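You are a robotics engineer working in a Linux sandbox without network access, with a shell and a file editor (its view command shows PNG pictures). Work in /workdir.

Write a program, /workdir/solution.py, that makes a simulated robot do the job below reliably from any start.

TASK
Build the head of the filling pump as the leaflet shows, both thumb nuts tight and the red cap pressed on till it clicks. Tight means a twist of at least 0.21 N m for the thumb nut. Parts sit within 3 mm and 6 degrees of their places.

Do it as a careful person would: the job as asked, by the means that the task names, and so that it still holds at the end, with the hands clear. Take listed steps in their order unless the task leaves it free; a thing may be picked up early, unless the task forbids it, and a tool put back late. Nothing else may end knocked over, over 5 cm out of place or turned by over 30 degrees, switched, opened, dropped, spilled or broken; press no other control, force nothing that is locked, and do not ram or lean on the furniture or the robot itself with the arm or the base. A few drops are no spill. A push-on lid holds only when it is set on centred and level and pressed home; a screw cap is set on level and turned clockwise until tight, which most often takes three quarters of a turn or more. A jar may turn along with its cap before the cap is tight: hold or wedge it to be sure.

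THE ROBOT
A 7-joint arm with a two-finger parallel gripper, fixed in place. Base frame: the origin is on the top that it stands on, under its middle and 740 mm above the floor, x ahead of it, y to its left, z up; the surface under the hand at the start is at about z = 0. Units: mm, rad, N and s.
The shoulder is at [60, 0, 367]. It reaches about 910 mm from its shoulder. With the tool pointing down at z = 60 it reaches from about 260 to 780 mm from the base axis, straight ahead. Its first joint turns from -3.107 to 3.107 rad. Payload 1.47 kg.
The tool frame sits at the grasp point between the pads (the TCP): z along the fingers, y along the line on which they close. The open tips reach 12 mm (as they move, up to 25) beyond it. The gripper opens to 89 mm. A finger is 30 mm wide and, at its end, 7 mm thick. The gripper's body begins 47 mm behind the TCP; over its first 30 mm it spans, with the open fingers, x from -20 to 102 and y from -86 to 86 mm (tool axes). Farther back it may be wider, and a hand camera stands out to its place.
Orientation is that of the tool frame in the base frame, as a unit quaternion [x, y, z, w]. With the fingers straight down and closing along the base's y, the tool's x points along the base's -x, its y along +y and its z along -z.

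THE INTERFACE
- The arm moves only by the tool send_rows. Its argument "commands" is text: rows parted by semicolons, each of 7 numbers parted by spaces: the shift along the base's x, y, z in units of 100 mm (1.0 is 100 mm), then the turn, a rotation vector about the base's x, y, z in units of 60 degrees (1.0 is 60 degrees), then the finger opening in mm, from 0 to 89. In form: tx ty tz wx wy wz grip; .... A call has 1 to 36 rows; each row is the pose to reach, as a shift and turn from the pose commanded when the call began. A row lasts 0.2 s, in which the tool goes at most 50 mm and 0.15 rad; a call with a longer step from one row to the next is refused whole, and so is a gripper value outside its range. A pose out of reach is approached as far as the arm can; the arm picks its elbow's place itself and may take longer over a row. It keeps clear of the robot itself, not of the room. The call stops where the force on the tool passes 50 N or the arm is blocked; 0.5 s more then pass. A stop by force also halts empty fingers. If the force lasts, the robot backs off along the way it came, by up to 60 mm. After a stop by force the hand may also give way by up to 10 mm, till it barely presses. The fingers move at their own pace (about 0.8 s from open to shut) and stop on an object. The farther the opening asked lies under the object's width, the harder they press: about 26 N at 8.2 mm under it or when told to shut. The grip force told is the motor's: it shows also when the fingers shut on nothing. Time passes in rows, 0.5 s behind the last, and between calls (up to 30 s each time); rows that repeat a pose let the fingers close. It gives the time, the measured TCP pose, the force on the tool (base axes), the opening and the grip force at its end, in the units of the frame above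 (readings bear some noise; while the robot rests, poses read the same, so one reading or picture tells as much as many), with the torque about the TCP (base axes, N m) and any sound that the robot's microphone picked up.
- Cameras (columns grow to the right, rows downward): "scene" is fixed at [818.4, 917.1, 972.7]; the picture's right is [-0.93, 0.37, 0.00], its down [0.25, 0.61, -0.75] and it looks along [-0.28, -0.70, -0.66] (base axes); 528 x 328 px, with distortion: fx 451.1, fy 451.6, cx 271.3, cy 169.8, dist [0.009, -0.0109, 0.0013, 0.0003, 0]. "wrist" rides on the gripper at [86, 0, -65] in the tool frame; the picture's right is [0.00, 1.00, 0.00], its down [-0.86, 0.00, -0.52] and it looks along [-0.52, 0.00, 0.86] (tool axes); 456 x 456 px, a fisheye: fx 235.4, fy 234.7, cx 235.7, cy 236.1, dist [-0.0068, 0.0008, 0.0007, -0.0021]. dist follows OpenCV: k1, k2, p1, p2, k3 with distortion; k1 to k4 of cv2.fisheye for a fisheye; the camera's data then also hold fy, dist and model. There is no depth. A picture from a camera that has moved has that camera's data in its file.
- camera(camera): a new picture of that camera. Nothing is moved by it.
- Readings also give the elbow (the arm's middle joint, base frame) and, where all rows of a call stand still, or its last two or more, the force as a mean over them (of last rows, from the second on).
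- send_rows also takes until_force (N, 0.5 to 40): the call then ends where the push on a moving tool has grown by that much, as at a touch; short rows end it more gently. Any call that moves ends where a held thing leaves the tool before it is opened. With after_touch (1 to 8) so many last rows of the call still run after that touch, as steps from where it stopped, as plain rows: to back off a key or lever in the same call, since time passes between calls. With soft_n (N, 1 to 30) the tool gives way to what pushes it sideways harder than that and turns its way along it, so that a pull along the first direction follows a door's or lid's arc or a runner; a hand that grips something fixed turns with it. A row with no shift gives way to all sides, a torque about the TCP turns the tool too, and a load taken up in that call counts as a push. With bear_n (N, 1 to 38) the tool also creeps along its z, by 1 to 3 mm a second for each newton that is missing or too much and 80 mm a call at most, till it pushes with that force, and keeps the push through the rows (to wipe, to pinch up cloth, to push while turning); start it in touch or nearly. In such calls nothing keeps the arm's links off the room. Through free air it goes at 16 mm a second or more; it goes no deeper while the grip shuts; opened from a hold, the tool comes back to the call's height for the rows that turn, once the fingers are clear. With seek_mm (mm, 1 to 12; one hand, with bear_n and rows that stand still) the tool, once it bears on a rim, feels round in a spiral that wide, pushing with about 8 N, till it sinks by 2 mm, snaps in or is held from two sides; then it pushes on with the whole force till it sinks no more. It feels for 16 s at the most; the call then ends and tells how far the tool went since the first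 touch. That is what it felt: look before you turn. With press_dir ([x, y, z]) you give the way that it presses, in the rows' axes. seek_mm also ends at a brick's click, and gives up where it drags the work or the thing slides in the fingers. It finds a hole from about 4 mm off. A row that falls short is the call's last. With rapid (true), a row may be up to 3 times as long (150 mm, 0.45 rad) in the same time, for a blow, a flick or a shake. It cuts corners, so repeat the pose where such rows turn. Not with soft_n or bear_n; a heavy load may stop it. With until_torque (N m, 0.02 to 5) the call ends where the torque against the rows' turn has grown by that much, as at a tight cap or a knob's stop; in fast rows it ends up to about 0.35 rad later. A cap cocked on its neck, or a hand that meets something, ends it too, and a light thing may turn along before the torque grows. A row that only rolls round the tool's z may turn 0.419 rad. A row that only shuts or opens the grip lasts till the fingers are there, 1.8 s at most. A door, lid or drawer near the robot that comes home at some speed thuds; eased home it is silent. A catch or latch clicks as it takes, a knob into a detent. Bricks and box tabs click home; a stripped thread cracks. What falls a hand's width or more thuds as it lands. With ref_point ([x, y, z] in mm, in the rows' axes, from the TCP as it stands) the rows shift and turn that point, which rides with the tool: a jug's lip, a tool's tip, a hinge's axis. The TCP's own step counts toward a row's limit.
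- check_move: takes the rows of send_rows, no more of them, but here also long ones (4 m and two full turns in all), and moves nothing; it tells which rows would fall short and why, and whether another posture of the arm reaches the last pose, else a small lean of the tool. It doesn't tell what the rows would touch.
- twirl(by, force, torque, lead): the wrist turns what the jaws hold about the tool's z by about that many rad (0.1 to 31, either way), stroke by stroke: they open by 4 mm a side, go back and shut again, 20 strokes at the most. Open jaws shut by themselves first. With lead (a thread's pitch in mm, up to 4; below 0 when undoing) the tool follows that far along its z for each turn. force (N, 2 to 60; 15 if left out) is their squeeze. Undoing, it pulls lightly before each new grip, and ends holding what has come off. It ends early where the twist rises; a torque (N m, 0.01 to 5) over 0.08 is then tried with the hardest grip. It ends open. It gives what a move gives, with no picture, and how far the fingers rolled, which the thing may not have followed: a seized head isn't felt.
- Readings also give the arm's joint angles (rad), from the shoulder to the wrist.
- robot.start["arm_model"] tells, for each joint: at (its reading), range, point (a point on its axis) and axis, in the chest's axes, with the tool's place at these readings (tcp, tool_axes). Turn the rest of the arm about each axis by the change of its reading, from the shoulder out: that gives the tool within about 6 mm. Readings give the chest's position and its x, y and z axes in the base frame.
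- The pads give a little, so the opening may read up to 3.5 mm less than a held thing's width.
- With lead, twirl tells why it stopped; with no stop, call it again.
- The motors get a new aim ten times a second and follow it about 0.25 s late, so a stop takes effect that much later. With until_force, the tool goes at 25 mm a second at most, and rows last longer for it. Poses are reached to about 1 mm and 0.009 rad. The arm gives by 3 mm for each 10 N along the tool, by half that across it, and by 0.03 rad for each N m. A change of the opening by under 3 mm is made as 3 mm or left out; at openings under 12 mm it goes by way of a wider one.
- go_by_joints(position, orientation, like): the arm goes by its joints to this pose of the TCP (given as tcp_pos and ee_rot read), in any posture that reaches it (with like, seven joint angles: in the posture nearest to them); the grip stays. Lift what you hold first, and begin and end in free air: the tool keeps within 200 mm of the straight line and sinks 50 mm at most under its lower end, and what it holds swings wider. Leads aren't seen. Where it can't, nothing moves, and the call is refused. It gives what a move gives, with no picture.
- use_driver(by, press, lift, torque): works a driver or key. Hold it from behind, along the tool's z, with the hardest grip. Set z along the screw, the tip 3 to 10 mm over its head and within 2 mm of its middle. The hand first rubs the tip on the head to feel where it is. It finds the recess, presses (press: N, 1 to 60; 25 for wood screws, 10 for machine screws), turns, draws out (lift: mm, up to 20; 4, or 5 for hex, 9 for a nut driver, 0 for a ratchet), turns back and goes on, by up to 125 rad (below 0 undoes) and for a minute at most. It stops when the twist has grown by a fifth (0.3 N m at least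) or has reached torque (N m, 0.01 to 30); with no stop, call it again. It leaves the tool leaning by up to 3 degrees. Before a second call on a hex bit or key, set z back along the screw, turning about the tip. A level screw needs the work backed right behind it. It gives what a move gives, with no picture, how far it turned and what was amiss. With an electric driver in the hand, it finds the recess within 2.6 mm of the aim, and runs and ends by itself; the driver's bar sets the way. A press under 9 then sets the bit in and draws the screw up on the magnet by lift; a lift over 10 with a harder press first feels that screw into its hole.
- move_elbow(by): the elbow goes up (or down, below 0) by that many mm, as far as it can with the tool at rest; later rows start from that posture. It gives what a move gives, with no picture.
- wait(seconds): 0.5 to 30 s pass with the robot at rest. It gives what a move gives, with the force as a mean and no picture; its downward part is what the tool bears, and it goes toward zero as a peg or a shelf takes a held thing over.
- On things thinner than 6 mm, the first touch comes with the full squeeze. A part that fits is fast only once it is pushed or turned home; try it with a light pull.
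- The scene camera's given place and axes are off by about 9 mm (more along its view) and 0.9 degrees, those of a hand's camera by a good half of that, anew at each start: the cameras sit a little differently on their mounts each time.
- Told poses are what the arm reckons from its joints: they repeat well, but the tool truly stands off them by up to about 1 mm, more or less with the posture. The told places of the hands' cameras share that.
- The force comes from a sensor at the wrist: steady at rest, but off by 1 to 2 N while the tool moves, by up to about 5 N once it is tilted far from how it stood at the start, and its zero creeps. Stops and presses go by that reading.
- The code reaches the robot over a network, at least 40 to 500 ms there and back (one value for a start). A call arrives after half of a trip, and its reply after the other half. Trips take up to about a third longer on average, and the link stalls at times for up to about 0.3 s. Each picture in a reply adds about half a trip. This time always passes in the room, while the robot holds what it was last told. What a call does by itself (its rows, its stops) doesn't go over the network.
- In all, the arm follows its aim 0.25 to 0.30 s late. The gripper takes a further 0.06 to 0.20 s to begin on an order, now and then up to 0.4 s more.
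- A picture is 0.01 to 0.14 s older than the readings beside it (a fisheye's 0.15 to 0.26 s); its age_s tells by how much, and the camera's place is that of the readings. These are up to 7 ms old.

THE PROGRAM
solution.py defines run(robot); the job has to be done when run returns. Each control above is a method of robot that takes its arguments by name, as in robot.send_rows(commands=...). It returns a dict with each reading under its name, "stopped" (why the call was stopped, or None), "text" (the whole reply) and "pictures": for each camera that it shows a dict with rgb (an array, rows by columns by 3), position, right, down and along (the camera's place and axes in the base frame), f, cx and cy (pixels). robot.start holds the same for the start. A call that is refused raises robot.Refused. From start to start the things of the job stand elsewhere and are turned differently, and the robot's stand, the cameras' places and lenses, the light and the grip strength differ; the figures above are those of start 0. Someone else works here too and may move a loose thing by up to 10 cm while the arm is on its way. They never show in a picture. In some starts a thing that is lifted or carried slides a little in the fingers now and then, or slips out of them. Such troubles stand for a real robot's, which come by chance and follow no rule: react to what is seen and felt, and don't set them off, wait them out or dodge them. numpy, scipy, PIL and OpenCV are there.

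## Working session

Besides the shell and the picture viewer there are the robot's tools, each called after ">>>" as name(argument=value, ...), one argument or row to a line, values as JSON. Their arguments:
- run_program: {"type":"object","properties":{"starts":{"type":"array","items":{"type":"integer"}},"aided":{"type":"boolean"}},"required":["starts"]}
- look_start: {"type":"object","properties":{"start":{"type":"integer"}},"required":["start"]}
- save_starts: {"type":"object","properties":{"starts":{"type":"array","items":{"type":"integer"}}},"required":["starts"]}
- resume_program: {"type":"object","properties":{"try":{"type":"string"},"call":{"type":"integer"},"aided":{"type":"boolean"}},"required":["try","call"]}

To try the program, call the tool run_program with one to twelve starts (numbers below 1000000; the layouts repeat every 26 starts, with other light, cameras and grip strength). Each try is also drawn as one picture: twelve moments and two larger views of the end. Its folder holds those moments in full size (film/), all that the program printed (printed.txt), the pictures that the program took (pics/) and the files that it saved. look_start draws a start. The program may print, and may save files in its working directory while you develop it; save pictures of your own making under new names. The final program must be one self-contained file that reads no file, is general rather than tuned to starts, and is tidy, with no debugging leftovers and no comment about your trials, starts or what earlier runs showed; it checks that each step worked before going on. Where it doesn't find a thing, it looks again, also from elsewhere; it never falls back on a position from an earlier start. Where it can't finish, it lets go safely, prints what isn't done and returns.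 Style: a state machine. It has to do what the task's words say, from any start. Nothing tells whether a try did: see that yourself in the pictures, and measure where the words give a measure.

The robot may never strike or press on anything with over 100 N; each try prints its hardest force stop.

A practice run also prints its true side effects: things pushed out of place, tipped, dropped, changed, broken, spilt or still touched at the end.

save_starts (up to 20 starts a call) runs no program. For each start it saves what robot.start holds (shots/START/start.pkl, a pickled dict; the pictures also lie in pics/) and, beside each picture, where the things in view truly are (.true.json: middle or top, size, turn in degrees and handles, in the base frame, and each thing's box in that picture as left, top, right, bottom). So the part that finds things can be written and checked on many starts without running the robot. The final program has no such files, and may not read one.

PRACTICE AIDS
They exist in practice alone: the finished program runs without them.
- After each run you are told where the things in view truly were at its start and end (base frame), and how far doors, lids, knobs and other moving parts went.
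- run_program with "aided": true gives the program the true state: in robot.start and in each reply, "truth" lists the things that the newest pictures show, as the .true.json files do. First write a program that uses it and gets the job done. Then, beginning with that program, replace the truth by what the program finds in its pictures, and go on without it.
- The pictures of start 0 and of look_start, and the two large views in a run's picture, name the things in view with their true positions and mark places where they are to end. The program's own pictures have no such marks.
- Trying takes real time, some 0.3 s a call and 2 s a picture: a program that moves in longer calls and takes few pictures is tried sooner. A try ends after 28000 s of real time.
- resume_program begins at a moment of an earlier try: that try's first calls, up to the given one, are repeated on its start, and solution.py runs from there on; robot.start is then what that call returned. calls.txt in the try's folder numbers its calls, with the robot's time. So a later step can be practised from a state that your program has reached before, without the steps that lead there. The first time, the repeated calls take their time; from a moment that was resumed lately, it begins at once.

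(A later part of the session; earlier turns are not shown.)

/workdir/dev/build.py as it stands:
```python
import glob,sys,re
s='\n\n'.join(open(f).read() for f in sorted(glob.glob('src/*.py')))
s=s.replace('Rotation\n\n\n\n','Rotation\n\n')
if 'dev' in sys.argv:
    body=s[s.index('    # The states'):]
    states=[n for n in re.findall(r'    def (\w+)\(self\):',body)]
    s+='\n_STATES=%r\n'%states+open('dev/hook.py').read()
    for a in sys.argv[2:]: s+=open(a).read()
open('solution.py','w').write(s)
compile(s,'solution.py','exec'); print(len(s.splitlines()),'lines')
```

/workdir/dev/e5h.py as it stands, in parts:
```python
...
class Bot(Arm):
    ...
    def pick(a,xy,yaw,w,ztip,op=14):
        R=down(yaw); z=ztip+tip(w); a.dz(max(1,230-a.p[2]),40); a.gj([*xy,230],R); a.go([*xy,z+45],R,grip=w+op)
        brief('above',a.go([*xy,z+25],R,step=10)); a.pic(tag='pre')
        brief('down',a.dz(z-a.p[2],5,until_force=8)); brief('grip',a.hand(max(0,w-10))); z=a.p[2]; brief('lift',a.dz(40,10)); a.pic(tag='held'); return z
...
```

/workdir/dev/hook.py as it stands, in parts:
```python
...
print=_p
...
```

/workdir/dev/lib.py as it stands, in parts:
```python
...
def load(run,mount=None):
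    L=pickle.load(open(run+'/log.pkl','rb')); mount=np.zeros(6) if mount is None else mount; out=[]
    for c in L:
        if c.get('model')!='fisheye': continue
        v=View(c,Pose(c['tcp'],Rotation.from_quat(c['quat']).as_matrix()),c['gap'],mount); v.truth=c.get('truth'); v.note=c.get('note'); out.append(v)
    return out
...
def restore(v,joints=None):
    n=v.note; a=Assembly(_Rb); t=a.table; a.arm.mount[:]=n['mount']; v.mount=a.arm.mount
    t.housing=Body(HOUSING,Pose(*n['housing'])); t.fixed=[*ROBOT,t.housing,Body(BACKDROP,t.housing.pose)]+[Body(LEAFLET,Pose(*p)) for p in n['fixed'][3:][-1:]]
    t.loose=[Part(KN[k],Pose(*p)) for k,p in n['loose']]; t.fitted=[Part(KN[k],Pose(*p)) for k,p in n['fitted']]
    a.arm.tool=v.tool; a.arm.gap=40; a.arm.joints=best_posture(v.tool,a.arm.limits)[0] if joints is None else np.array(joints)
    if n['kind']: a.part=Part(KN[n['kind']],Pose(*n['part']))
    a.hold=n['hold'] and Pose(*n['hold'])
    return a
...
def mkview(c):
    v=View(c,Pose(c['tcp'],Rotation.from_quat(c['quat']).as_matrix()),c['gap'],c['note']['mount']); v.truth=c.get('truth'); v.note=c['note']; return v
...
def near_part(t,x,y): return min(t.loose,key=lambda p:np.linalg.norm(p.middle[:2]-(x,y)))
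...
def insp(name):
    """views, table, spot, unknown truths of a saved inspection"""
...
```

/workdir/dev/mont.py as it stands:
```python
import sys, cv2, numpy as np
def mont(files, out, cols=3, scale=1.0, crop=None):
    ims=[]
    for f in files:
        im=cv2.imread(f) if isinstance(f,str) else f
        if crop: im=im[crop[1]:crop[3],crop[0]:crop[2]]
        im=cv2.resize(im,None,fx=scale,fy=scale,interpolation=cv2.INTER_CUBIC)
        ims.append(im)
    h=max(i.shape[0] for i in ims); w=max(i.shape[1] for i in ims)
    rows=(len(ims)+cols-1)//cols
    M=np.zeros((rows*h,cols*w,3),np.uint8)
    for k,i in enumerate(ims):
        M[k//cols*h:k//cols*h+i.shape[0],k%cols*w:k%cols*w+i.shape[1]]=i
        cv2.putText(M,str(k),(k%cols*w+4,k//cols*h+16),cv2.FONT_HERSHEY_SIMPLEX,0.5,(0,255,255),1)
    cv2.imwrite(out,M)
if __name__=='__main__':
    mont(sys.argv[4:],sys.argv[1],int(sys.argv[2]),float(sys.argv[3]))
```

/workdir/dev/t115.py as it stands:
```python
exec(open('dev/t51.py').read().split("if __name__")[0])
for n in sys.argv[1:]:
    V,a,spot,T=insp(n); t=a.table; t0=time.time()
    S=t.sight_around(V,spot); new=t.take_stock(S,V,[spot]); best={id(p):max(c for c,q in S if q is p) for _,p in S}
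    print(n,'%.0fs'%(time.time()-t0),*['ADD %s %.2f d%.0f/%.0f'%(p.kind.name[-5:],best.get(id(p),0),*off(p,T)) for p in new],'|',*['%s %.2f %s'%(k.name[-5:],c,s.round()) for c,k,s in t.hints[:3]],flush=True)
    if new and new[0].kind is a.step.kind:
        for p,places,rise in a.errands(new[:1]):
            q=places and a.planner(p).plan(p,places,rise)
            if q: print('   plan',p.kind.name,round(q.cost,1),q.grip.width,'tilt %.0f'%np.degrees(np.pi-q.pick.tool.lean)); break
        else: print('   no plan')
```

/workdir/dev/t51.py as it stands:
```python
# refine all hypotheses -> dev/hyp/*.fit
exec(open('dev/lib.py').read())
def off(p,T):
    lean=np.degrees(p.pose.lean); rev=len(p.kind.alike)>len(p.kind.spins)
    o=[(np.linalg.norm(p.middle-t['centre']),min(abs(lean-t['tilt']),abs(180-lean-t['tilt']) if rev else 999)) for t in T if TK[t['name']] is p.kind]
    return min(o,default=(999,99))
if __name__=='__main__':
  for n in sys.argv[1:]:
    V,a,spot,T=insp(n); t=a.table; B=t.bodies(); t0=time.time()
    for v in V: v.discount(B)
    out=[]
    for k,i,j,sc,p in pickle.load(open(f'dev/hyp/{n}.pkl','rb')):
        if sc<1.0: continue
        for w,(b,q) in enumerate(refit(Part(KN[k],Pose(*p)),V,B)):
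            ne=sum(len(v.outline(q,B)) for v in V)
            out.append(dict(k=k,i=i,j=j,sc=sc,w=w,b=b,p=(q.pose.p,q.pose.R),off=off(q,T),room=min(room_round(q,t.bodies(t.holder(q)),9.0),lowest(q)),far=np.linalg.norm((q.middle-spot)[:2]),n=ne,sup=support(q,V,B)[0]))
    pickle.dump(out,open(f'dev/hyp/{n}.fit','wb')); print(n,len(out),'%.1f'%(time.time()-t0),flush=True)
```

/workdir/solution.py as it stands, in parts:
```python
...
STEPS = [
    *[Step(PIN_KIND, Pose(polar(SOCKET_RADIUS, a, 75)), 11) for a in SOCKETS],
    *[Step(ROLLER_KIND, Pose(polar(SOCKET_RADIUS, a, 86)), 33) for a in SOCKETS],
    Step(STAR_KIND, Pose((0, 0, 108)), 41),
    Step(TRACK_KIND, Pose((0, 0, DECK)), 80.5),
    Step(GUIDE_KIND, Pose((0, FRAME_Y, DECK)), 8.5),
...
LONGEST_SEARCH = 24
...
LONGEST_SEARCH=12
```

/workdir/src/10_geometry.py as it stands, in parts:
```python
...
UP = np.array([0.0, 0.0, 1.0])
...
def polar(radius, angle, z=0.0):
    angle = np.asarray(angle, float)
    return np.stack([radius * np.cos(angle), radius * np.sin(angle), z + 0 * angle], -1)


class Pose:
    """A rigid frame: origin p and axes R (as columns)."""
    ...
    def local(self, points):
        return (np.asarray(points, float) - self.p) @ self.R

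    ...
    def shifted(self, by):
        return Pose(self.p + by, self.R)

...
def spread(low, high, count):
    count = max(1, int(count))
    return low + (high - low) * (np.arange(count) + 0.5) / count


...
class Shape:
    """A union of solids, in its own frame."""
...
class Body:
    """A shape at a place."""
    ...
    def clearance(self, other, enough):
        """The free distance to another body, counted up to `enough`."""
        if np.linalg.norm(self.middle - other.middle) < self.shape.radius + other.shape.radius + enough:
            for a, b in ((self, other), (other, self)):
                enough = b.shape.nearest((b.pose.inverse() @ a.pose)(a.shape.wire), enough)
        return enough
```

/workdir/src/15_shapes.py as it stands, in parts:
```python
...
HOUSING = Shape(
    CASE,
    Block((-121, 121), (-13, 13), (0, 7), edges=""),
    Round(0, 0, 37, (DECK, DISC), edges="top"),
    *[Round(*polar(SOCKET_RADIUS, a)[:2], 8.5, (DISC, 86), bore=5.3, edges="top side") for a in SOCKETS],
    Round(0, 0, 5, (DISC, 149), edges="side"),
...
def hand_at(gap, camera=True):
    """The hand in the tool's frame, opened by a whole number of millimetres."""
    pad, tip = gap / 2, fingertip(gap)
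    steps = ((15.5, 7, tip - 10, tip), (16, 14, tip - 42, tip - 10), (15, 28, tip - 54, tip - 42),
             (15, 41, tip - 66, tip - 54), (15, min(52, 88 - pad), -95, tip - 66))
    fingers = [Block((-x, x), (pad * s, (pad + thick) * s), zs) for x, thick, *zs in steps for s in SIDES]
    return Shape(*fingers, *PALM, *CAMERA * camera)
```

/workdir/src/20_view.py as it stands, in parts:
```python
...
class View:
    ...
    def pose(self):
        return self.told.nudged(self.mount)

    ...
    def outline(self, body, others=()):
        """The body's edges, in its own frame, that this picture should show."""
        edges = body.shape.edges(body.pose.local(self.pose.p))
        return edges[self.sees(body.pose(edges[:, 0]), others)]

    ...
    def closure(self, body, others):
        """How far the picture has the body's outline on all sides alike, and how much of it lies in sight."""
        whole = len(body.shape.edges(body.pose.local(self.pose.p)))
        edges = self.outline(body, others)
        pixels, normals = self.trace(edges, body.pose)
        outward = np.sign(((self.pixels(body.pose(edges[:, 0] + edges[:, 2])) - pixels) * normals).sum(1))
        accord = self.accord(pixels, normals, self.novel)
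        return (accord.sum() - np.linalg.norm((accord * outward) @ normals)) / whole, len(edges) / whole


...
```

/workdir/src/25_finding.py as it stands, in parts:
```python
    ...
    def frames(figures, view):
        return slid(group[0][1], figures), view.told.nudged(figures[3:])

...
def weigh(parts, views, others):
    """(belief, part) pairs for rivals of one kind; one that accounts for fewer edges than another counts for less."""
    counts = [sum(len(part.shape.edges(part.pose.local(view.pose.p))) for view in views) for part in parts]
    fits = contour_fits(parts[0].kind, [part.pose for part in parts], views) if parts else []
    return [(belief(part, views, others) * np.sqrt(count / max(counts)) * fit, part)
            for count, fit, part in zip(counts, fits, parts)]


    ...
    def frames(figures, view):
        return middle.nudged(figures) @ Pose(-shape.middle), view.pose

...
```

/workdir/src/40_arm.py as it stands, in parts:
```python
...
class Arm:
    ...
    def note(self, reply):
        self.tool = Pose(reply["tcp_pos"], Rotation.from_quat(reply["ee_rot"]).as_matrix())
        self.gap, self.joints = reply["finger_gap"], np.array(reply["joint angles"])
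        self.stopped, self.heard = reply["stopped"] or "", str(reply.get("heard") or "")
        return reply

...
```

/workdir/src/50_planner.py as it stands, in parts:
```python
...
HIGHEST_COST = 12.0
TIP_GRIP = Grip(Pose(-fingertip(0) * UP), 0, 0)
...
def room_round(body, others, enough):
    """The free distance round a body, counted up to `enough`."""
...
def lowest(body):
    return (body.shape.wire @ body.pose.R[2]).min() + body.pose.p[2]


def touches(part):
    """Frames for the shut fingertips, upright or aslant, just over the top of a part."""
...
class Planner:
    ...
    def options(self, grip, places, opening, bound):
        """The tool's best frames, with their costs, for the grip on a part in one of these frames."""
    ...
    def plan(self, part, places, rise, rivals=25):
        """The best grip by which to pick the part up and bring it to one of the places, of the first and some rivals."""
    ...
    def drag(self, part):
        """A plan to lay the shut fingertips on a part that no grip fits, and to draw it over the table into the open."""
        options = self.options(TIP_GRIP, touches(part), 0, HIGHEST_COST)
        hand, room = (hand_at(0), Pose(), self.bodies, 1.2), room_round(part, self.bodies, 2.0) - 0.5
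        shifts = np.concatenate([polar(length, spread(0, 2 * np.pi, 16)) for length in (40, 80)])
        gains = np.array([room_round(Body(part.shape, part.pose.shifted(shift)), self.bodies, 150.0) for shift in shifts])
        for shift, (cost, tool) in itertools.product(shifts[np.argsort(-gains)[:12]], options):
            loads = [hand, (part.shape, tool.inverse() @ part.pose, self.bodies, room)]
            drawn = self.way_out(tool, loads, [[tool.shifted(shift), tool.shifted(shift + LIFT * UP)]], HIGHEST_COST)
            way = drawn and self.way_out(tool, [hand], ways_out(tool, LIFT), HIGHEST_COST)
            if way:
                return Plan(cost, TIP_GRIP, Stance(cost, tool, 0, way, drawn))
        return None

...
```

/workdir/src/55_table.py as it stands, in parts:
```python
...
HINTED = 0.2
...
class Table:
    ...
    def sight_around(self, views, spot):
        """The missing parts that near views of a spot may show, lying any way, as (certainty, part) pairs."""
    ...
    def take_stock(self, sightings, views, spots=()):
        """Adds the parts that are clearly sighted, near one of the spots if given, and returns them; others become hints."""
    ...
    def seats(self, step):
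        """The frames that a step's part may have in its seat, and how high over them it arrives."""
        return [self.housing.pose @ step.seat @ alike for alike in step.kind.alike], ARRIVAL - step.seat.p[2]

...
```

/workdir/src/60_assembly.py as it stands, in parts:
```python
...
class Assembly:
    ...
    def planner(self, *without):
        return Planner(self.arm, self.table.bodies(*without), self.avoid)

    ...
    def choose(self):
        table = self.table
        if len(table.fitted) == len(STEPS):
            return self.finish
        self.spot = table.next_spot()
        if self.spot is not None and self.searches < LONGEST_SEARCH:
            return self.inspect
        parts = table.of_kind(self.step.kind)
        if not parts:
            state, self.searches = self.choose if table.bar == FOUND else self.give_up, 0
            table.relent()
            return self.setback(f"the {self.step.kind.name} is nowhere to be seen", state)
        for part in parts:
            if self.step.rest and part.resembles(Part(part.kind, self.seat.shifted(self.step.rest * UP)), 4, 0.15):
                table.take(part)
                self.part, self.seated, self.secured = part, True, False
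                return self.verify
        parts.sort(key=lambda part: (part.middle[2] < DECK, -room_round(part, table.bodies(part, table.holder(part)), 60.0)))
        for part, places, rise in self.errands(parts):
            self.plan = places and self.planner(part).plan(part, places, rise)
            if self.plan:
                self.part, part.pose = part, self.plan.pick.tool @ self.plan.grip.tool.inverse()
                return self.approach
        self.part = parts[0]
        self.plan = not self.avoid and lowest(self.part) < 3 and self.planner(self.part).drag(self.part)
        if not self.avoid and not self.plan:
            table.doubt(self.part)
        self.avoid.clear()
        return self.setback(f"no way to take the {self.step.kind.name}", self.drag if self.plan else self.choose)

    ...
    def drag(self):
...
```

```bash
cd /workdir; sed -n 110,241p src/10_geometry.py; cat dev/drops.py; cat dev/resume.py
```

```text
        return enter < leave - 0.003

    def edges(self, eye, spacing):
        rows = []
        for axis in range(3):
            steps = spread(-1, 1, 2 * self.half[axis] / spacing)
            for signs in itertools.product((-1, 1), repeat=2):
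                corner = np.insert(np.array(signs, float), axis, 0)
                if eye is None or ("foot", "side", "top")[int(corner[2]) + 1] in self.shown:
                    along = np.eye(3)[axis]
                    points = self.frame((corner + steps[:, None] * along) * self.half)
                    rows.append(edge_rows(points, self.frame.R @ along, self.frame.R @ (corner * [0.8, 0.8, -0.3])))
        return rows


class Round:
    """An upright cylinder, with a bore if given, or a sector of one around the +y direction."""

    def __init__(self, x, y, radius, zs, bore=0.0, span=np.pi, edges="top side foot"):
        self.centre = np.array([x, y, 0.0])
        self.radius, self.zs, self.bore, self.span = radius, zs, bore, span
        self.shown = edges.split()

    def distance(self, points):
        q = points - self.centre
        r = np.hypot(q[..., 0], q[..., 1])
        across = np.maximum(r - self.radius, self.bore - r) if self.bore else r - self.radius
        if self.span < np.pi:
            across = np.maximum(across, (np.abs(np.arctan2(q[..., 0], q[..., 1])) - self.span) * r)
        along = np.maximum(q[..., 2] - self.zs[1], self.zs[0] - q[..., 2])
        return np.hypot(np.maximum(across, 0), np.maximum(along, 0)) + np.minimum(np.maximum(across, along), 0)

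    def hides(self, points, eye):
        start, ways = eye - self.centre, points - eye + 1e-9
        flat = (ways[..., :2] ** 2).sum(-1)
        nearest = -(ways[..., :2] @ start[:2]) / flat
        half = np.sqrt(np.maximum(nearest ** 2 + ((self.radius - 0.15) ** 2 - start[:2] @ start[:2]) / flat, 0))
        a, b = ((z - start[2]) / ways[..., 2] for z in self.zs)
        enter = np.maximum(np.maximum(nearest - half, np.minimum(a, b)), 0)
        leave = np.minimum(np.minimum(nearest + half, np.maximum(a, b)), 0.997)
        hidden = enter < leave
        if self.bore:
            steps = np.linspace(enter[hidden], leave[hidden], 14)[1:-1, :, None]
            hidden[hidden] = self.distance(eye + steps * ways[hidden]).min(0) < -0.15
        return hidden

    def edges(self, eye, spacing):
        rows = []
        for end, z, inward in (("foot", self.zs[0], 0.3), ("top", self.zs[1], -0.3)):
            for radius, outward in ((self.radius, 0.8), (self.bore, -0.8)):
                if radius and (eye is None or end in self.shown):
                    a = np.pi / 2 + spread(-self.span, self.span, max(12, 2 * self.span * radius / spacing))
                    rows.append(edge_rows(self.centre + polar(radius, a, z), polar(1, a + np.pi / 2),
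                                          polar(outward, a, inward)))
        flanks = np.pi / 2 + spread(-self.span, self.span, 6) if eye is None else self.horizon(eye)
        heights = spread(*self.zs, np.ptp(self.zs) / spacing)[:, None] * UP
        return rows + [edge_rows(self.centre + polar(self.radius, a) + heights, UP, polar(0.8, a)) for a in flanks]

    def horizon(self, eye):
        """The angles at which the flank turns away from the eye, and those at which polished metal shows streaks."""
        dx, dy, _ = eye - self.centre
        half = np.arccos(min(1, self.radius / max(np.hypot(dx, dy), 1e-6)))
        if "side" not in self.shown or half < 0.5:
            return []
        shares = np.outer((1, 0.4, 0.13) if "streaks" in self.shown else 1, (-1, 1)).ravel()
        return [a for a in np.arctan2(dy, dx) + shares * half if abs(wrap(a - np.pi / 2)) <= self.span]


class Shape:
    """A union of solids, in its own frame."""

    def __init__(self, *solids, spacing=2.5):
        self.solids, self.spacing = solids, spacing
        wires = [np.concatenate(solid.edges(None, 5.0)) for solid in solids]
        self.all_edges = np.concatenate(wires)
        self.wire = self.all_edges[:, 0].copy()
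        self.boxes = [(edges[:, 0].min(0) - 1, edges[:, 0].max(0) + 1) for edges in [self.all_edges, *wires]]
        self.middle = np.mean(self.boxes[0], axis=0)
        self.radius = np.linalg.norm(self.wire - self.middle, axis=1).max()

    def nearest(self, points, enough):
        """The least distance of the points, counted up to `enough`."""
        for solid, (low, high) in zip([None, *self.solids], self.boxes):
            x, y, z = (np.abs(points - (low + high) / 2) < (high - low) / 2 + enough).T
            near = points[x & y & z]
            if solid is None:
                points = near
            elif len(near):
                enough = min(enough, solid.distance(near).min())
            if not len(points):
                break
        return enough

    def distance(self, points):
        return np.min([solid.distance(points) for solid in self.solids], axis=0)

    def hides(self, points, eye):
        return np.any([solid.hides(points, eye) for solid in self.solids], axis=0)

    def edges(self, eye):
        """The edges that show from the eye: not hidden, and not buried where two solids join."""
        edges = np.concatenate([rows for solid in self.solids for rows in solid.edges(eye, self.spacing)])
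        edges = edges[self.distance(edges[:, 0] + edges[:, 2]) > -0.1]
        return edges[~self.hides(edges[:, 0], eye)]


class Body:
    """A shape at a place."""

    def __init__(self, shape, pose=Pose()):
        self.shape, self.pose = shape, pose

    @property
    def middle(self):
        return self.pose(self.shape.middle)

    def distance(self, points):
        return self.shape.distance(self.pose.local(points))

    def hides(self, points, eye):
        rays, line = unit(points - eye), self.middle - eye
        hidden = line @ line - np.maximum(rays @ line, 0) ** 2 < (self.shape.radius + 1) ** 2
        if hidden.any():
            hidden[hidden] = self.shape.hides(self.pose.local(points[hidden]), self.pose.local(eye))
        return hidden

    def clearance(self, other, enough):
        """The free distance to another body, counted up to `enough`."""
        if np.linalg.norm(self.middle - other.middle) < self.shape.radius + other.shape.radius + enough:
            for a, b in ((self, other), (other, self)):
                enough = b.shape.nearest((b.pose.inverse() @ a.pose)(a.shape.wire), enough)
        return enough

# ===== DEV: induced drops
_rng=None; _D={'plan':{}}
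_PD={'roller pin':0.27,'roller':0.27,'rotor star':0.35,'curved track':0.3,'tube guide':0.35,'cover':0.3,'thumb nut':0.35,'red cap':0.5}
def _due(phase):
    global _rng
    a=_S['a']
    if _rng is None:
        _rng=np.random.default_rng(int(a.views[0].rgb.sum()))
        for i,s in enumerate(STEPS):
            if _rng.random()<_PD[s.kind.name]: _D['plan'][i]=_rng.choice(['grasp','carry','insert'],p=[0.35,0.45,0.2])
    i=len(a.table.fitted)
    if a.hold is not None and a.part.kind is a.step.kind and _S['state']==phase and _D['plan'].get(i)==phase:
        del _D['plan'][i]; return True
def _drop():
    a=_S['a']; _p('   DROP',a.part.kind.name,_S['state'],_f((a.arm.tool@a.hold).p,0)); w=a.plan.grip.width
    a.arm.fingers(w+4); a.arm.fingers(w+4); a.arm.shift(3*UP,1.0); a.arm.fingers(w-10)
_sw=Arm.swing
def _swing(self,joints):
    if _due('carry'):
        _sw(self,self.joints+_rng.uniform(0.3,0.9)*(joints-self.joints)); _drop(); return True
    return _sw(self,joints)
Arm.swing=_swing
_mv=Arm.move
def _move(self,target,step=15.0,**o):
    if _due('grasp') or _due('insert'):
        _mv(self,between(self.tool,target,_rng.uniform(0.25,1.0)),step,**o); _drop()
        if _S['state']=='insert': return False
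    return _mv(self,target,step,**o)
Arm.move=_move
LONGEST_SEARCH=12
# usage: resume.py RUN PIC kindname x y z  -> builds a dev solution that goes on from that picture's state
import sys,pickle,subprocess,numpy as np
run,pic=sys.argv[1],int(sys.argv[2]); L=pickle.load(open(f'runs/{run}/log.pkl','rb')); n=L[pic]['note']
tl=lambda x: x.tolist() if isinstance(x,np.ndarray) else [tl(y) for y in x] if isinstance(x,(list,tuple)) else x
N={k:tl(n[k]) for k in('mount','housing','fixed','loose','fitted')}
first=next(c['note'] for c in L if c['note']['loose']); occ=[tl(p[0]) for k,p in first['loose']]
rng=np.array(pickle.load(open('shots/0/start.pkl','rb'))['arm_model']['range']).tolist()
open('dev/_res.py','w').write(f'''
_N={N!r}
def _survey(self):
    KN={{k.name:k for k in KINDS}}; t=self.table; n=_N; self.arm.mount[:]=n['mount']; P=lambda p: Pose(np.array(p[0]),np.array(p[1]))
    t.housing=Body(HOUSING,P(n['housing'])); t.fixed=[*ROBOT,t.housing,Body(BACKDROP,t.housing.pose)]+[Body(LEAFLET,P(p)) for p in n['fixed'][3:][-1:]]
    t.loose=[Part(KN[k],P(p)) for k,p in n['loose']]; t.fitted=[Part(KN[k],P(p)) for k,p in n['fitted']]
    t.occupied=[np.array(p) for p in {occ!r}]; t.pins_in_block=max(0,3-len(t.fitted))
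    t.suspect(KN[{sys.argv[3]!r}],np.array({list(map(float,sys.argv[4:7]))!r}))
    return self.choose
Assembly.survey=_survey
_run=run
def run(robot):
    if 'arm_model' not in robot.start: robot.start['arm_model']={{'range':{rng!r}}}
    _run(robot)
''')
print('call',n['call']); subprocess.run(['python','dev/build.py','dev','dev/_res.py'])
```

```bash
cd /workdir; python - <<'E'
def sub(f,a,b,n=1):
    s=open(f).read(); assert s.count(a)==n,(f,a,s.count(a))
    open(f,'w').write(s.replace(a,b))
sub('src/20_view.py','''        whole = len(body.shape.edges(body.pose.local(self.pose.p)))
        edges = self.outline(body, others)
''','''        whole = max(1, len(body.shape.edges(body.pose.local(self.pose.p))))
        edges = self.outline(body, others)
''')
sub('src/25_finding.py','np.sqrt(count / max(counts)) * fit','np.sqrt(count / max(1, *counts)) * fit')
E
cat dev/t45.py; OMP_NUM_THREADS=1 timeout 500 python dev/t45.py 031 | tail -5; ls dev/insp | grep -E "^(178|182|183|181|180)_" | tr '\n' ' '
```

```text
# saves every inspection of the given runs as dev/insp/START_FIRSTPIC.pkl
import sys,pickle,glob
for f in sorted(glob.glob('runs/%s_start*/log.pkl'%sys.argv[1])):
    L=pickle.load(open(f,'rb')); s=f.split('start')[1].split('/')[0]; T=open(f[:-7]+'trace.txt').read().splitlines(); g=None
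    for l in T:
        w=l.split()
        if '==' in w:
            if g: pickle.dump([L[i] for i in g],open('dev/insp/%s_%03d.pkl'%(s,g[0]),'wb'))
            g=[] if w[3]=='inspect' else None
        elif len(w)>2 and w[2]=='pic' and g is not None: g.append(int(w[3]))
178_009.pkl 178_021.pkl 178_046.pkl 178_069.pkl 178_073.pkl 178_077.pkl 178_081.pkl 178_084.pkl 178_088.pkl 178_092.pkl 178_096.pkl 178_100.pkl 178_104.pkl 178_108.pkl 178_112.pkl 178_116.pkl 178_120.pkl 180_009.pkl 180_015.pkl 180_023.pkl 180_028.pkl 180_033.pkl 180_038.pkl 180_043.pkl 180_048.pkl 180_053.pkl 180_058.pkl 180_063.pkl 180_068.pkl 180_073.pkl 180_078.pkl 181_011.pkl 181_016.pkl 181_020.pkl 181_024.pkl 181_028.pkl 181_032.pkl 181_036.pkl 181_040.pkl 181_044.pkl 181_048.pkl 181_052.pkl 181_053.pkl 181_058.pkl 181_062.pkl 181_066.pkl 181_070.pkl 181_074.pkl 181_078.pkl 181_082.pkl 181_084.pkl 181_088.pkl 181_092.pkl 181_099.pkl 181_106.pkl 181_110.pkl 181_114.pkl 181_118.pkl 181_122.pkl 181_126.pkl 181_130.pkl 181_134.pkl 181_138.pkl 181_142.pkl 182_009.pkl 182_013.pkl 182_017.pkl 182_024.pkl 182_030.pkl 182_051.pkl 182_055.pkl 182_072.pkl 182_084.pkl 182_095.pkl 182_107.pkl 182_111.pkl 182_115.pkl 182_119.pkl 182_123.pkl 182_127.pkl 182_129.pkl 182_133.pkl 182_137.pkl 182_141.pkl 182_145.pkl 182_149.pkl 182_151.pkl 182_155.pkl 182_159.pkl 182_163.pkl 182_167.pkl 182_171.pkl 182_173.pkl 182_177.pkl 182_181.pkl 182_185.pkl 182_189.pkl 182_193.pkl 183_011.pkl 183_042.pkl 183_053.pkl 183_057.pkl 183_064.pkl 183_083.pkl 183_087.pkl 183_091.pkl 183_095.pkl 183_099.pkl 183_100.pkl 183_104.pkl 183_108.pkl 183_112.pkl 183_116.pkl 183_120.pkl 183_124.pkl 183_128.pkl 183_132.pkl 183_136.pkl 183_140.pkl 183_144.pkl 183_145.pkl 183_149.pkl 183_153.pkl 183_157.pkl 183_161.pkl 183_165.pkl 183_169.pkl 
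```

```bash
cd /workdir; OMP_NUM_THREADS=1 timeout 550 python dev/t115.py 182_107 182_111 182_115 178_069 183_083 183_087 181_011 181_016 2>&1 | tail -30
```

```text
182_107 28s ADD cover 0.53 d1/0 |
   plan cover 1.0 12 tilt 0
182_111 28s | cover 0.58 [ 277. -245.   10.]
182_115 20s | cover 0.38 [ 279. -245.   10.]
178_069 26s ADD cover 0.65 d1/0 |
   plan cover 1.0 12 tilt 0
183_083 21s |
183_087 7s |
181_011 10s ADD r pin 0.34 d2/0 |
   plan roller 1.1 26 tilt 0
181_016 10s ADD r pin 0.38 d1/0 |
   plan roller 1.1 26 tilt 0
```

```bash
cd /workdir; cat dev/t66.py; sed -n 80,110p dev/lib.py; OMP_NUM_THREADS=1 timeout 200 python dev/t66.py 'pump cover' 160 183_083; cp v/a.png v/b.png;  OMP_NUM_THREADS=1 timeout 200 python dev/t66.py 'roller pin' 90 181_011; python - <<'E'
import cv2,numpy as np
a,b=cv2.imread('/workdir/v/a.png'),cv2.imread('/workdir/v/b.png'); w=max(a.shape[1],b.shape[1])
p=lambda x: np.pad(x,((0,0),(0,w-x.shape[1]),(0,0)))
cv2.imwrite('/workdir/v/a.png',np.vstack([p(a),p(b)])); print(a.shape,b.shape)
E
```

```text
# crops of inspections around the true part
exec(open('dev/lib.py').read())
rows=[]
for n in sys.argv[3:]:
    V,a,spot,T=insp(n); x=min([x for x in T if x['name']==sys.argv[1]],key=lambda x:np.linalg.norm(x['centre']-spot)); print(n,x)
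    rows.append(np.hstack([crop(v,x['centre'],[],int(sys.argv[2]),240) for v in V]+[np.zeros((240,240,3),np.uint8)]*(4-len(V))))
cv2.imwrite('v/a.png',np.vstack(rows))
    for b in bodies:
        w=b.pose(b.shape.wire); w=w[w[:,2]<260]
        for p in w:
            c=(int(255*min(1,p[2]/150)),0,int(255*(1-min(1,p[2]/150)))) if p[2]>=0 else (0,0,0)
            cv2.circle(im,(int((-(p[1]-centre[1])+reach)*scale),int((-(p[0]-centre[0])+reach)*scale)),0,c,-1)
    return im
def insp(name):
    """views, table, spot, unknown truths of a saved inspection"""
    V=[mkview(c) for c in pickle.load(open('dev/insp/%s.pkl'%name,'rb'))]; a=restore(V[-1]); t=a.table
    for v in V: v.mount=a.arm.mount
    import os; f='dev/hyp/mount%s.pkl'%name.split('_')[0]
    if os.path.exists(f) and int(name.split('_')[0])<128:
        m,p,R=pickle.load(open(f,'rb')); a.arm.mount[:]=m; ch=Pose(p,R)@t.housing.pose.inverse()
        if ch.apart(Pose())[1]<0.1:
            for b in [t.housing]+t.fitted: b.pose=ch@b.pose
    t.pins_in_block=sum(t.holder(p) is not p for p in t.loose) if t.of_kind(BLOCK_KIND) else max(0,3-len(t.fitted))
    t.occupied=[tbody(x).middle for x in layouts()[int(name.split('_')[0])%26][2] if x['name']!='leaflet']
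    A=np.zeros((3,3)); b=np.zeros(3)
    for v in V:
        r=v.told.R@unit([0,-0.25,1]); M=np.eye(3)-np.outer(r,r); A+=M; b+=M@v.told.p
    spot=np.linalg.solve(A+1e-4*np.eye(3),b)
    T={}
    for v in V:
        for x in v.truth or []:
            if x['name'] in TK and t.missing(TK[x['name']])>0 and all(np.linalg.norm(p.middle-x['centre'])>(13 if p.kind is STAR_KIND else 8) for p in t.loose+t.fitted if p.kind is TK[x['name']]):
                T[x['name'],tuple(np.round(np.array(x['centre'])/6))]=x
    return V,a,spot,list(T.values())
def crop(v,point,bodies=(),w=40,size=240,others=()):
    c=v.pixels(np.array(point,float)).astype(int); lo=np.clip(c-[w,w],0,456-2*w); z=size/2/w
    im=cv2.resize(v.rgb[lo[1]:lo[1]+2*w,lo[0]:lo[0]+2*w,::-1].astype(np.uint8),None,fx=z,fy=z,interpolation=cv2.INTER_CUBIC)
    for b in bodies:
183_083 {'name': 'pump cover', 'centre': [384.0, -101.0, 154.0], 'size': [168.0, 120.0, 20.0], 'yaw': 44.0, 'tilt': 45, 'foot_top_z': [104.0, 203.0]}
181_011 {'name': 'roller pin', 'centre': [491.0, 31.0, 80.0], 'size': [10.0, 10.0, 44.0], 'yaw': 79.0, 'tilt': 90, 'foot_top_z': [73.0, 87.0]}
(240, 960, 3) (240, 960, 3)
```

View /workdir/v/a.png

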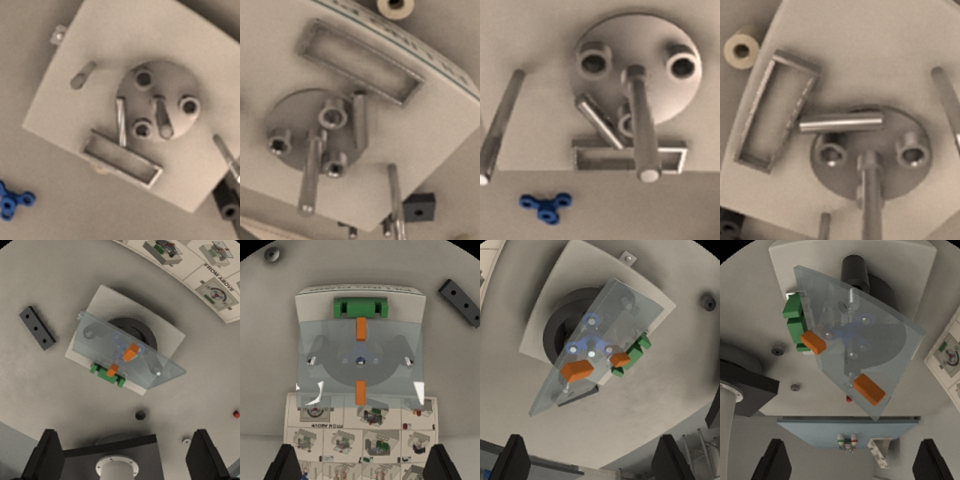

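```bash
cd /workdir; cat > dev/t120.py <<'E'
from lib import *
L=pickle.load(open('runs/031_start181/log.pkl','rb'))
v=mkview(L[15]); a=restore(v); t=a.table
print(v.note['state'],v.tool.p,v.tool.R)
tool=Pose([506.8,41.6,109.1],v.tool.R)
H=t.housing
hand=Body(hand_at(16),tool)
for i,s in enumerate(HOUSING.solids):
    b=Body(Shape(s),H.pose)
    c=[(round(float(Body(Shape(h),tool).clearance(b,20.)),1),j) for j,h in enumerate(hand.shape.solids)]
    print(i,type(s).__name__,sorted(c)[:2])
print(H.pose.p,H.pose.yaw, H.pose.local(tool.p), H.pose.R.T@tool.R)
print(a.part.pose.p,a.part.pose.R, H.pose.local(a.part.middle))
E
cd /workdir; OMP_NUM_THREADS=1 timeout 200 python dev/t120.py; sed -n '46,52p' runs/031_start181/calls.txt | cut -c1-400
```

```text
approach [505.8  40.9 197.5] [[ 0.95 -0.18 -0.27]
 [-0.29 -0.85 -0.45]
 [-0.15  0.5  -0.85]]
0 Block [(8.3, 0), (13.3, 2)]
1 Block [(20.0, 0), (20.0, 1)]
2 Round [(6.4, 0), (13.9, 1)]
3 Round [(9.4, 1), (18.8, 0)]
4 Round [(20.0, 0), (20.0, 1)]
5 Round [(9.8, 1), (17.1, 3)]
6 Round [(13.9, 3), (14.7, 1)]
7 Round [(2.9, 10), (11.0, 9)]
8 Round [(20.0, 0), (20.0, 1)]
9 Block [(20.0, 0), (20.0, 1)]
10 Block [(9.5, 0), (10.1, 2)]
11 Block [(9.9, 2), (11.5, 0)]
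12 Block [(20.0, 0), (20.0, 1)]
[498.33  -3.19   0.  ] -2.3581167360779762 [-37.61 -25.75 109.1 ] [[-0.47  0.72  0.51]
 [ 0.87  0.47  0.13]
 [-0.15  0.5  -0.85]]
[469.58  35.61  80.92] [[-0.18 -0.1   0.98]
 [-0.85 -0.49 -0.2 ]
 [ 0.5  -0.87 -0.  ]] [-19.09 -29.39  80.92]
46 119.0 s go_by_joints
47 119.2 s camera
48 124.0 s send_rows
49 126.5 s send_rows
50 128.3 s send_rows
51 130.9 s go_by_joints
52 131.1 s camera
```

```bash
cd /workdir; cat >> dev/t120.py <<'E'
p=a.part
print('pin',[(round(float(Body(Shape(h),tool).clearance(p,20.)),1),j) for j,h in enumerate(hand.shape.solids)][:4])
pin=near_part(t,491,31)
v0=mkview(L[14]); 
q=a.planner(pin).plan(pin,*t.seats(a.step))
print(q and (q.cost,q.pick.tool.p,q.pick.opening,[f.p for f in q.pick.open_way.frames]))
for dz in np.arange(0,-14,-2.):
    tl=tool.shifted(dz*UP); hb=Body(hand_at(16),tl)
    print(dz,round(hb.clearance(H,20.),1),round(hb.clearance(pin,20.),1))
print([x for x in v.truth if x['name']=='roller pin'])
E
cd /workdir; OMP_NUM_THREADS=1 timeout 200 python dev/t120.py | tail -11
```

```text
 [ 0.5  -0.87 -0.  ]] [-19.09 -29.39  80.92]
pin [(2.0, 0), (6.4, 1), (10.4, 2), (12.8, 3)]
(np.float64(8.655824341604545), array([506.52,  40.85, 102.89]), 16.0, [array([-14.29,  47.5 , -81.02])])
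0.0 2.9 2.0
-2.0 2.7 2.0
-4.0 2.4 2.6
-6.0 2.1 2.5
-8.0 0.3 1.5
-10.0 -1.7 0.5
-12.0 -3.7 -0.5
[{'name': 'roller pin', 'centre': [491.0, 31.0, 80.0], 'size': [10.0, 10.0, 44.0], 'yaw': 79.0, 'tilt': 90, 'foot_top_z': [73.0, 87.0]}, {'name': 'roller pin', 'centre': [667.0, 20.0, 26.0], 'size': [10.0, 10.0, 44.0], 'yaw': -99.0, 'tilt': 0, 'foot_top_z': [4.0, 48.0]}, {'name': 'roller pin', 'centre': [661.0, -20.0, 26.0], 'size': [10.0, 10.0, 44.0], 'yaw': -99.0, 'tilt': 0, 'foot_top_z': [4.0, 48.0]}]
```

```bash
cd /workdir; cat > dev/t121.py <<'E'
exec(open('dev/t51.py').read().split("if __name__")[0])
for n in sys.argv[1:]:
    V,a,spot,T=insp(n); t=a.table
    S=t.sight_around(V,spot); t.bar=HINTED; new=t.take_stock(S,V,[spot])
    for p in new[:1]:
        t0=time.time(); q=a.planner(p).drag(p)
        H=t.housing
        print(n,p.kind.name,H.pose.local(p.middle),'%.0fs'%(time.time()-t0),q and (round(q.cost,1),H.pose.local(q.pick.tool.p),'tilt %.0f'%np.degrees(np.pi-q.pick.tool.lean),H.pose.R.T@q.pick.tool.R@q.pick.loaded_way.frames[0].p))
E
OMP_NUM_THREADS=1 timeout 500 python dev/t121.py 181_011 181_016; cat dev/sets.sh
```

```text
181_011 roller pin [-17.78 -28.65  80.76] 3s None
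181_016 roller pin [-18.63 -29.34  80.75] 2s None
PINS="104_020 105_011 106_017 107_014 107_022 108_026 108_043 111_024 111_034 112_024 113_033 114_020 115_025 106_027 109_030 112_032 110_014 115_014"
REST="105_052 108_053 111_054 112_081 112_099 113_075 112_109 109_110 114_106 105_117 115_111 105_090 106_056 106_103 106_114 107_071 109_074 110_067 110_098 111_098"
export OMP_NUM_THREADS=1
```

```bash
cd /workdir; cat >> dev/t121.py <<'E'
        P=a.planner(p); o=P.options(TIP_GRIP,touches(p),0,HIGHEST_COST); print([(round(c,1),H.pose.local(x.p).round()) for c,x in o])
        room=room_round(p,P.bodies,2.0)-0.5; print('room',room)
        for ang in spread(0,2*np.pi,16):
            s=polar(40,ang); print((H.pose.R.T@s).round(),[round(room_round(Body(p.shape,p.pose.shifted(s*f)),P.bodies,20.),1) for f in (0.2,0.35,0.7,1,2)])
E
OMP_NUM_THREADS=1 timeout 500 python dev/t121.py 181_011
```

```text
181_011 roller pin [-17.78 -28.65  80.76] 2s None
[(np.float64(0.2), array([-28., -16., 113.])), (np.float64(0.2), array([-16., -46., 116.])), (np.float64(0.2), array([-14., -47., 116.])), (np.float64(0.2), array([-28., -16., 113.])), (np.float64(0.2), array([-16., -46., 116.]))]
room -0.7046659109843159
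[-33.  22.   0.] [np.float64(-0.2), np.float64(-0.2), np.float64(1.1), np.float64(-0.4), np.float64(-1.4)]
[-39.   8.   0.] [np.float64(-0.2), np.float64(1.1), np.float64(5.4), np.float64(-2.4), np.float64(5.8)]
[-39.  -8.   0.] [np.float64(0.0), np.float64(0.7), np.float64(-1.4), np.float64(2.7), np.float64(5.8)]
[-33. -22.   0.] [np.float64(-0.7), np.float64(-2.1), np.float64(-2.7), np.float64(-1.7), np.float64(5.8)]
[-22. -33.   0.] [np.float64(-1.7), np.float64(-2.7), np.float64(-2.7), np.float64(-2.7), np.float64(5.8)]
[ -8. -39.   0.] [np.float64(-2.2), np.float64(-2.5), np.float64(-2.6), np.float64(-2.7), np.float64(8.4)]
[  8. -39.   0.] [np.float64(-2.3), np.float64(-2.6), np.float64(-2.7), np.float64(-2.7), np.float64(8.3)]
[ 22. -33.   0.] [np.float64(-1.4), np.float64(-2.7), np.float64(-2.7), np.float64(-2.7), np.float64(-0.6)]
[ 33. -22.   0.] [np.float64(-0.6), np.float64(-2.2), np.float64(-2.7), np.float64(-2.7), np.float64(-2.7)]
[39. -8.  0.] [np.float64(-1.5), np.float64(-2.7), np.float64(-1.4), np.float64(-2.2), np.float64(5.9)]
[39.  8.  0.] [np.float64(-2.6), np.float64(-1.8), np.float64(-2.2), np.float64(-0.2), np.float64(3.4)]
[33. 22.  0.] [np.float64(-2.7), np.float64(-2.6), np.float64(-4.4), np.float64(-1.2), np.float64(-2.3)]
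[22. 33.  0.] [np.float64(-2.7), np.float64(-1.5), np.float64(-4.7), np.float64(-3.0), np.float64(3.4)]
[ 8. 39.  0.] [np.float64(-1.9), np.float64(-2.4), np.float64(-2.7), np.float64(-4.2), np.float64(-0.2)]
[-8. 39.  0.] [np.float64(-0.6), np.float64(-1.4), np.float64(-2.4), np.float64(-1.4), np.float64(1.3)]
[-22.  33.   0.] [np.float64(-0.2), np.float64(-0.1), np.float64(-0.2), np.float64(-0.2), np.float64(5.9)]
```

```bash
cd /workdir; python - <<'E'
def sub(f,a,b,n=1):
    s=open(f).read(); assert s.count(a)==n,(f,a,s.count(a))
    open(f,'w').write(s.replace(a,b))
sub('src/50_planner.py','for length in (40, 80)])','for length in (25, 40, 80)])')
sub('src/50_planner.py','np.argsort(-gains)[:12]]','np.argsort(-gains)[:24]]')
sub('src/50_planner.py','and to draw it over the table into the open','and to draw it into the open')
sub('src/60_assembly.py','not self.avoid and lowest(self.part) < 3 and self.planner','not self.avoid and self.planner')
E
OMP_NUM_THREADS=1 timeout 500 python dev/t121.py 181_011 | head -1; grep -n "pic 1[0-9]" runs/031_start181/trace.txt | head -12; grep -n "def \|^[A-Z_]* *=" dev/hook.py | head -40
```

```text
181_011 roller pin [-17.78 -28.65  80.76] 3s (np.float64(0.2), array([-27.71, -15.94, 112.84]), 'tilt 0', array([-13.93,  20.76,  -0.  ]))
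31: 26   73   pic 10
39: 37   94   pic 11
40: 39   98   pic 12
41: 41  103   pic 13
42: 44  107   pic 14
49: 47  119   pic 15
55: 52  131   pic 16
56: 54  136   pic 17
57: 56  141   pic 18
58: 60  148   pic 19
261:333  726   pic 100
262:335  731   pic 101
5:_LOG=[]; _OUT=[]; _S={'a':None,'state':'','t':0,'calls':0}
6:def _p(*a):
9:def _f(v,n=1): return '['+' '.join('%.*f'%(n,x) for x in np.ravel(v))+']'
10:def _pp(P): return (P.p.copy(),P.R.copy()) if P is not None else None
12:    def __init__(s,r): s.r=r; s.start=r.start; s.Refused=r.Refused
13:    def __getattr__(s,n):
14:        def call(**k):
35:def _wrap(name):
37:    def g(self):
52:def fit_in_hand(kind,hold,view,*a):
59:def _setback(self,reason,state):
64:def _his2(self,expected):
70:_TN={'roller pin':'roller pin','roller':'pump roller','rotor star':'rotor star','curved track':'curved track','tube guide':'tube guide','cover':'pump cover','thumb nut':'thumb nut','red cap':'shaft cap','pin block':'pin block'}
72:def _sightings(self,views,spot):
76:    def off(p):
85:def _follow(self,part,views,*n,**k):
91:def _add2(self,part,views):
94:def run(robot):
```

```bash
cd /workdir; python dev/resume.py 031_start181 16 'roller pin' 491 31 81; cat >> solution.py <<'E'
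PATIENCE=8; LONGEST_SEARCH=5; del STEPS[1:]
E
tail -5 solution.py
```

```text
2125 lines
call 52
_run=run
def run(robot):
    if 'arm_model' not in robot.start: robot.start['arm_model']={'range':[[-3.05433, 3.05433], [-2.02458, 2.05949], [-3.05433, 3.05433], [-0.05236, 3.15905], [-3.05433, 3.05433], [-1.65806, 3.10669], [-3.05433, 3.05433]]}
    _run(robot)
PATIENCE=8; LONGEST_SEARCH=5; del STEPS[1:]
```

>>> resume_program(
  try="031_start181",
  call=52,
  aided=true,
)

```text
start 181: the program ran to its end; ended at 174 s after 22 calls; force stops 0; side effects: none; picture: runs/032_start181/film.png
truly, at the start (base frame, mm): roller pin middle [673.0, 59.0, 26.0], turned -99.0 degrees; pump roller middle [429.0, 73.0, 11.0], turned -179.0 degrees; roller pin middle [667.0, 20.0, 26.0], turned -99.0 degrees; pump roller middle [768.0, 119.0, 11.0], turned 30.0 degrees; roller pin middle [661.0, -20.0, 26.0], turned -99.0 degrees; pump roller middle [709.0, 369.0, 11.0], turned 6.0 degrees; rotor star middle [401.0, 208.0, 9.0], turned -10.0 degrees; curved track middle [305.0, -111.0, 29.0], turned 68.0 degrees; tube guide middle [595.0, 303.0, 21.0], turned 49.0 degrees; pump cover middle [376.0, -245.0, 10.0], turned -137.0 degrees; thumb nut middle [126.0, -342.0, 8.0], turned 86.0 degrees; thumb nut middle [169.0, -207.0, 8.0], turned -114.0 degrees; shaft cap middle [281.0, -384.0, 10.0], turned 8.0 degrees; leaflet middle [695.0, -240.0, 133.0], turned -135.0 degrees
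truly, at the end (base frame, mm): roller pin middle [491.0, 31.0, 80.0], turned 79.0 degrees; pump roller middle [429.0, 73.0, 11.0], turned -179.0 degrees; roller pin middle [480.0, 15.0, 97.0], turned 30.0 degrees; pump roller middle [768.0, 119.0, 11.0], turned 30.0 degrees; roller pin middle [661.0, -20.0, 26.0], turned -99.0 degrees; pump roller middle [709.0, 369.0, 11.0], turned 6.0 degrees; rotor star middle [401.0, 208.0, 9.0], turned -10.0 degrees; curved track middle [305.0, -111.0, 29.0], turned 68.0 degrees; tube guide middle [595.0, 303.0, 21.0], turned 49.0 degrees; pump cover middle [376.0, -245.0, 10.0], turned -137.0 degrees; thumb nut middle [126.0, -342.0, 8.0], turned 86.0 degrees; thumb nut middle [169.0, -207.0, 8.0], turned -114.0 degrees; shaft cap middle [281.0, -384.0, 10.0], turned 8.0 degrees; pin block middle [667.0, 20.0, 8.0], turned -99.0 degrees; leaflet middle [695.0, -240.0, 133.0], turned -135.0 degrees
 22  174 The pump head is built. | real 58 cpu 4 | setbacks 0
```

```bash
cd /workdir; sed -i 's/del STEPS\[1:\]/del STEPS[3:]/' solution.py; tail -1 solution.py
```

```text
PATIENCE=8; LONGEST_SEARCH=5; del STEPS[3:]
```

>>> resume_program(
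  try="031_start181",
  call=52,
  aided=true,
)

```text
start 181: the program ran to its end; ended at 643 s after 225 calls; force stops 0; side effects: none; picture: runs/033_start181/film.png
truly, at the start (base frame, mm): roller pin middle [673.0, 59.0, 26.0], turned -99.0 degrees; pump roller middle [429.0, 73.0, 11.0], turned -179.0 degrees; roller pin middle [667.0, 20.0, 26.0], turned -99.0 degrees; pump roller middle [768.0, 119.0, 11.0], turned 30.0 degrees; roller pin middle [661.0, -20.0, 26.0], turned -99.0 degrees; pump roller middle [709.0, 369.0, 11.0], turned 6.0 degrees; rotor star middle [401.0, 208.0, 9.0], turned -10.0 degrees; curved track middle [305.0, -111.0, 29.0], turned 68.0 degrees; tube guide middle [595.0, 303.0, 21.0], turned 49.0 degrees; pump cover middle [376.0, -245.0, 10.0], turned -137.0 degrees; thumb nut middle [126.0, -342.0, 8.0], turned 86.0 degrees; thumb nut middle [169.0, -207.0, 8.0], turned -114.0 degrees; shaft cap middle [281.0, -384.0, 10.0], turned 8.0 degrees; leaflet middle [695.0, -240.0, 133.0], turned -135.0 degrees
truly, at the end (base frame, mm): roller pin middle [497.0, 30.0, 80.0], turned 79.0 degrees; pump roller middle [637.0, 167.0, 11.0], turned 61.0 degrees; roller pin middle [480.0, 15.0, 97.0], turned 30.0 degrees; pump roller middle [768.0, 119.0, 11.0], turned 30.0 degrees; roller pin middle [492.0, -29.0, 97.0], turned 166.0 degrees; pump roller middle [709.0, 369.0, 11.0], turned 6.0 degrees; rotor star middle [401.0, 208.0, 9.0], turned -10.0 degrees; curved track middle [305.0, -111.0, 29.0], turned 68.0 degrees; tube guide middle [595.0, 303.0, 21.0], turned 49.0 degrees; pump cover middle [376.0, -245.0, 10.0], turned -137.0 degrees; thumb nut middle [126.0, -342.0, 8.0], turned 86.0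 degrees; thumb nut middle [169.0, -207.0, 8.0], turned -114.0 degrees; shaft cap middle [281.0, -384.0, 10.0], turned 8.0 degrees; leaflet middle [695.0, -240.0, 133.0], turned -135.0 degrees
225  643 Not done, still to be fitted: roller pin | real 686 cpu 142 | setbacks 8
```

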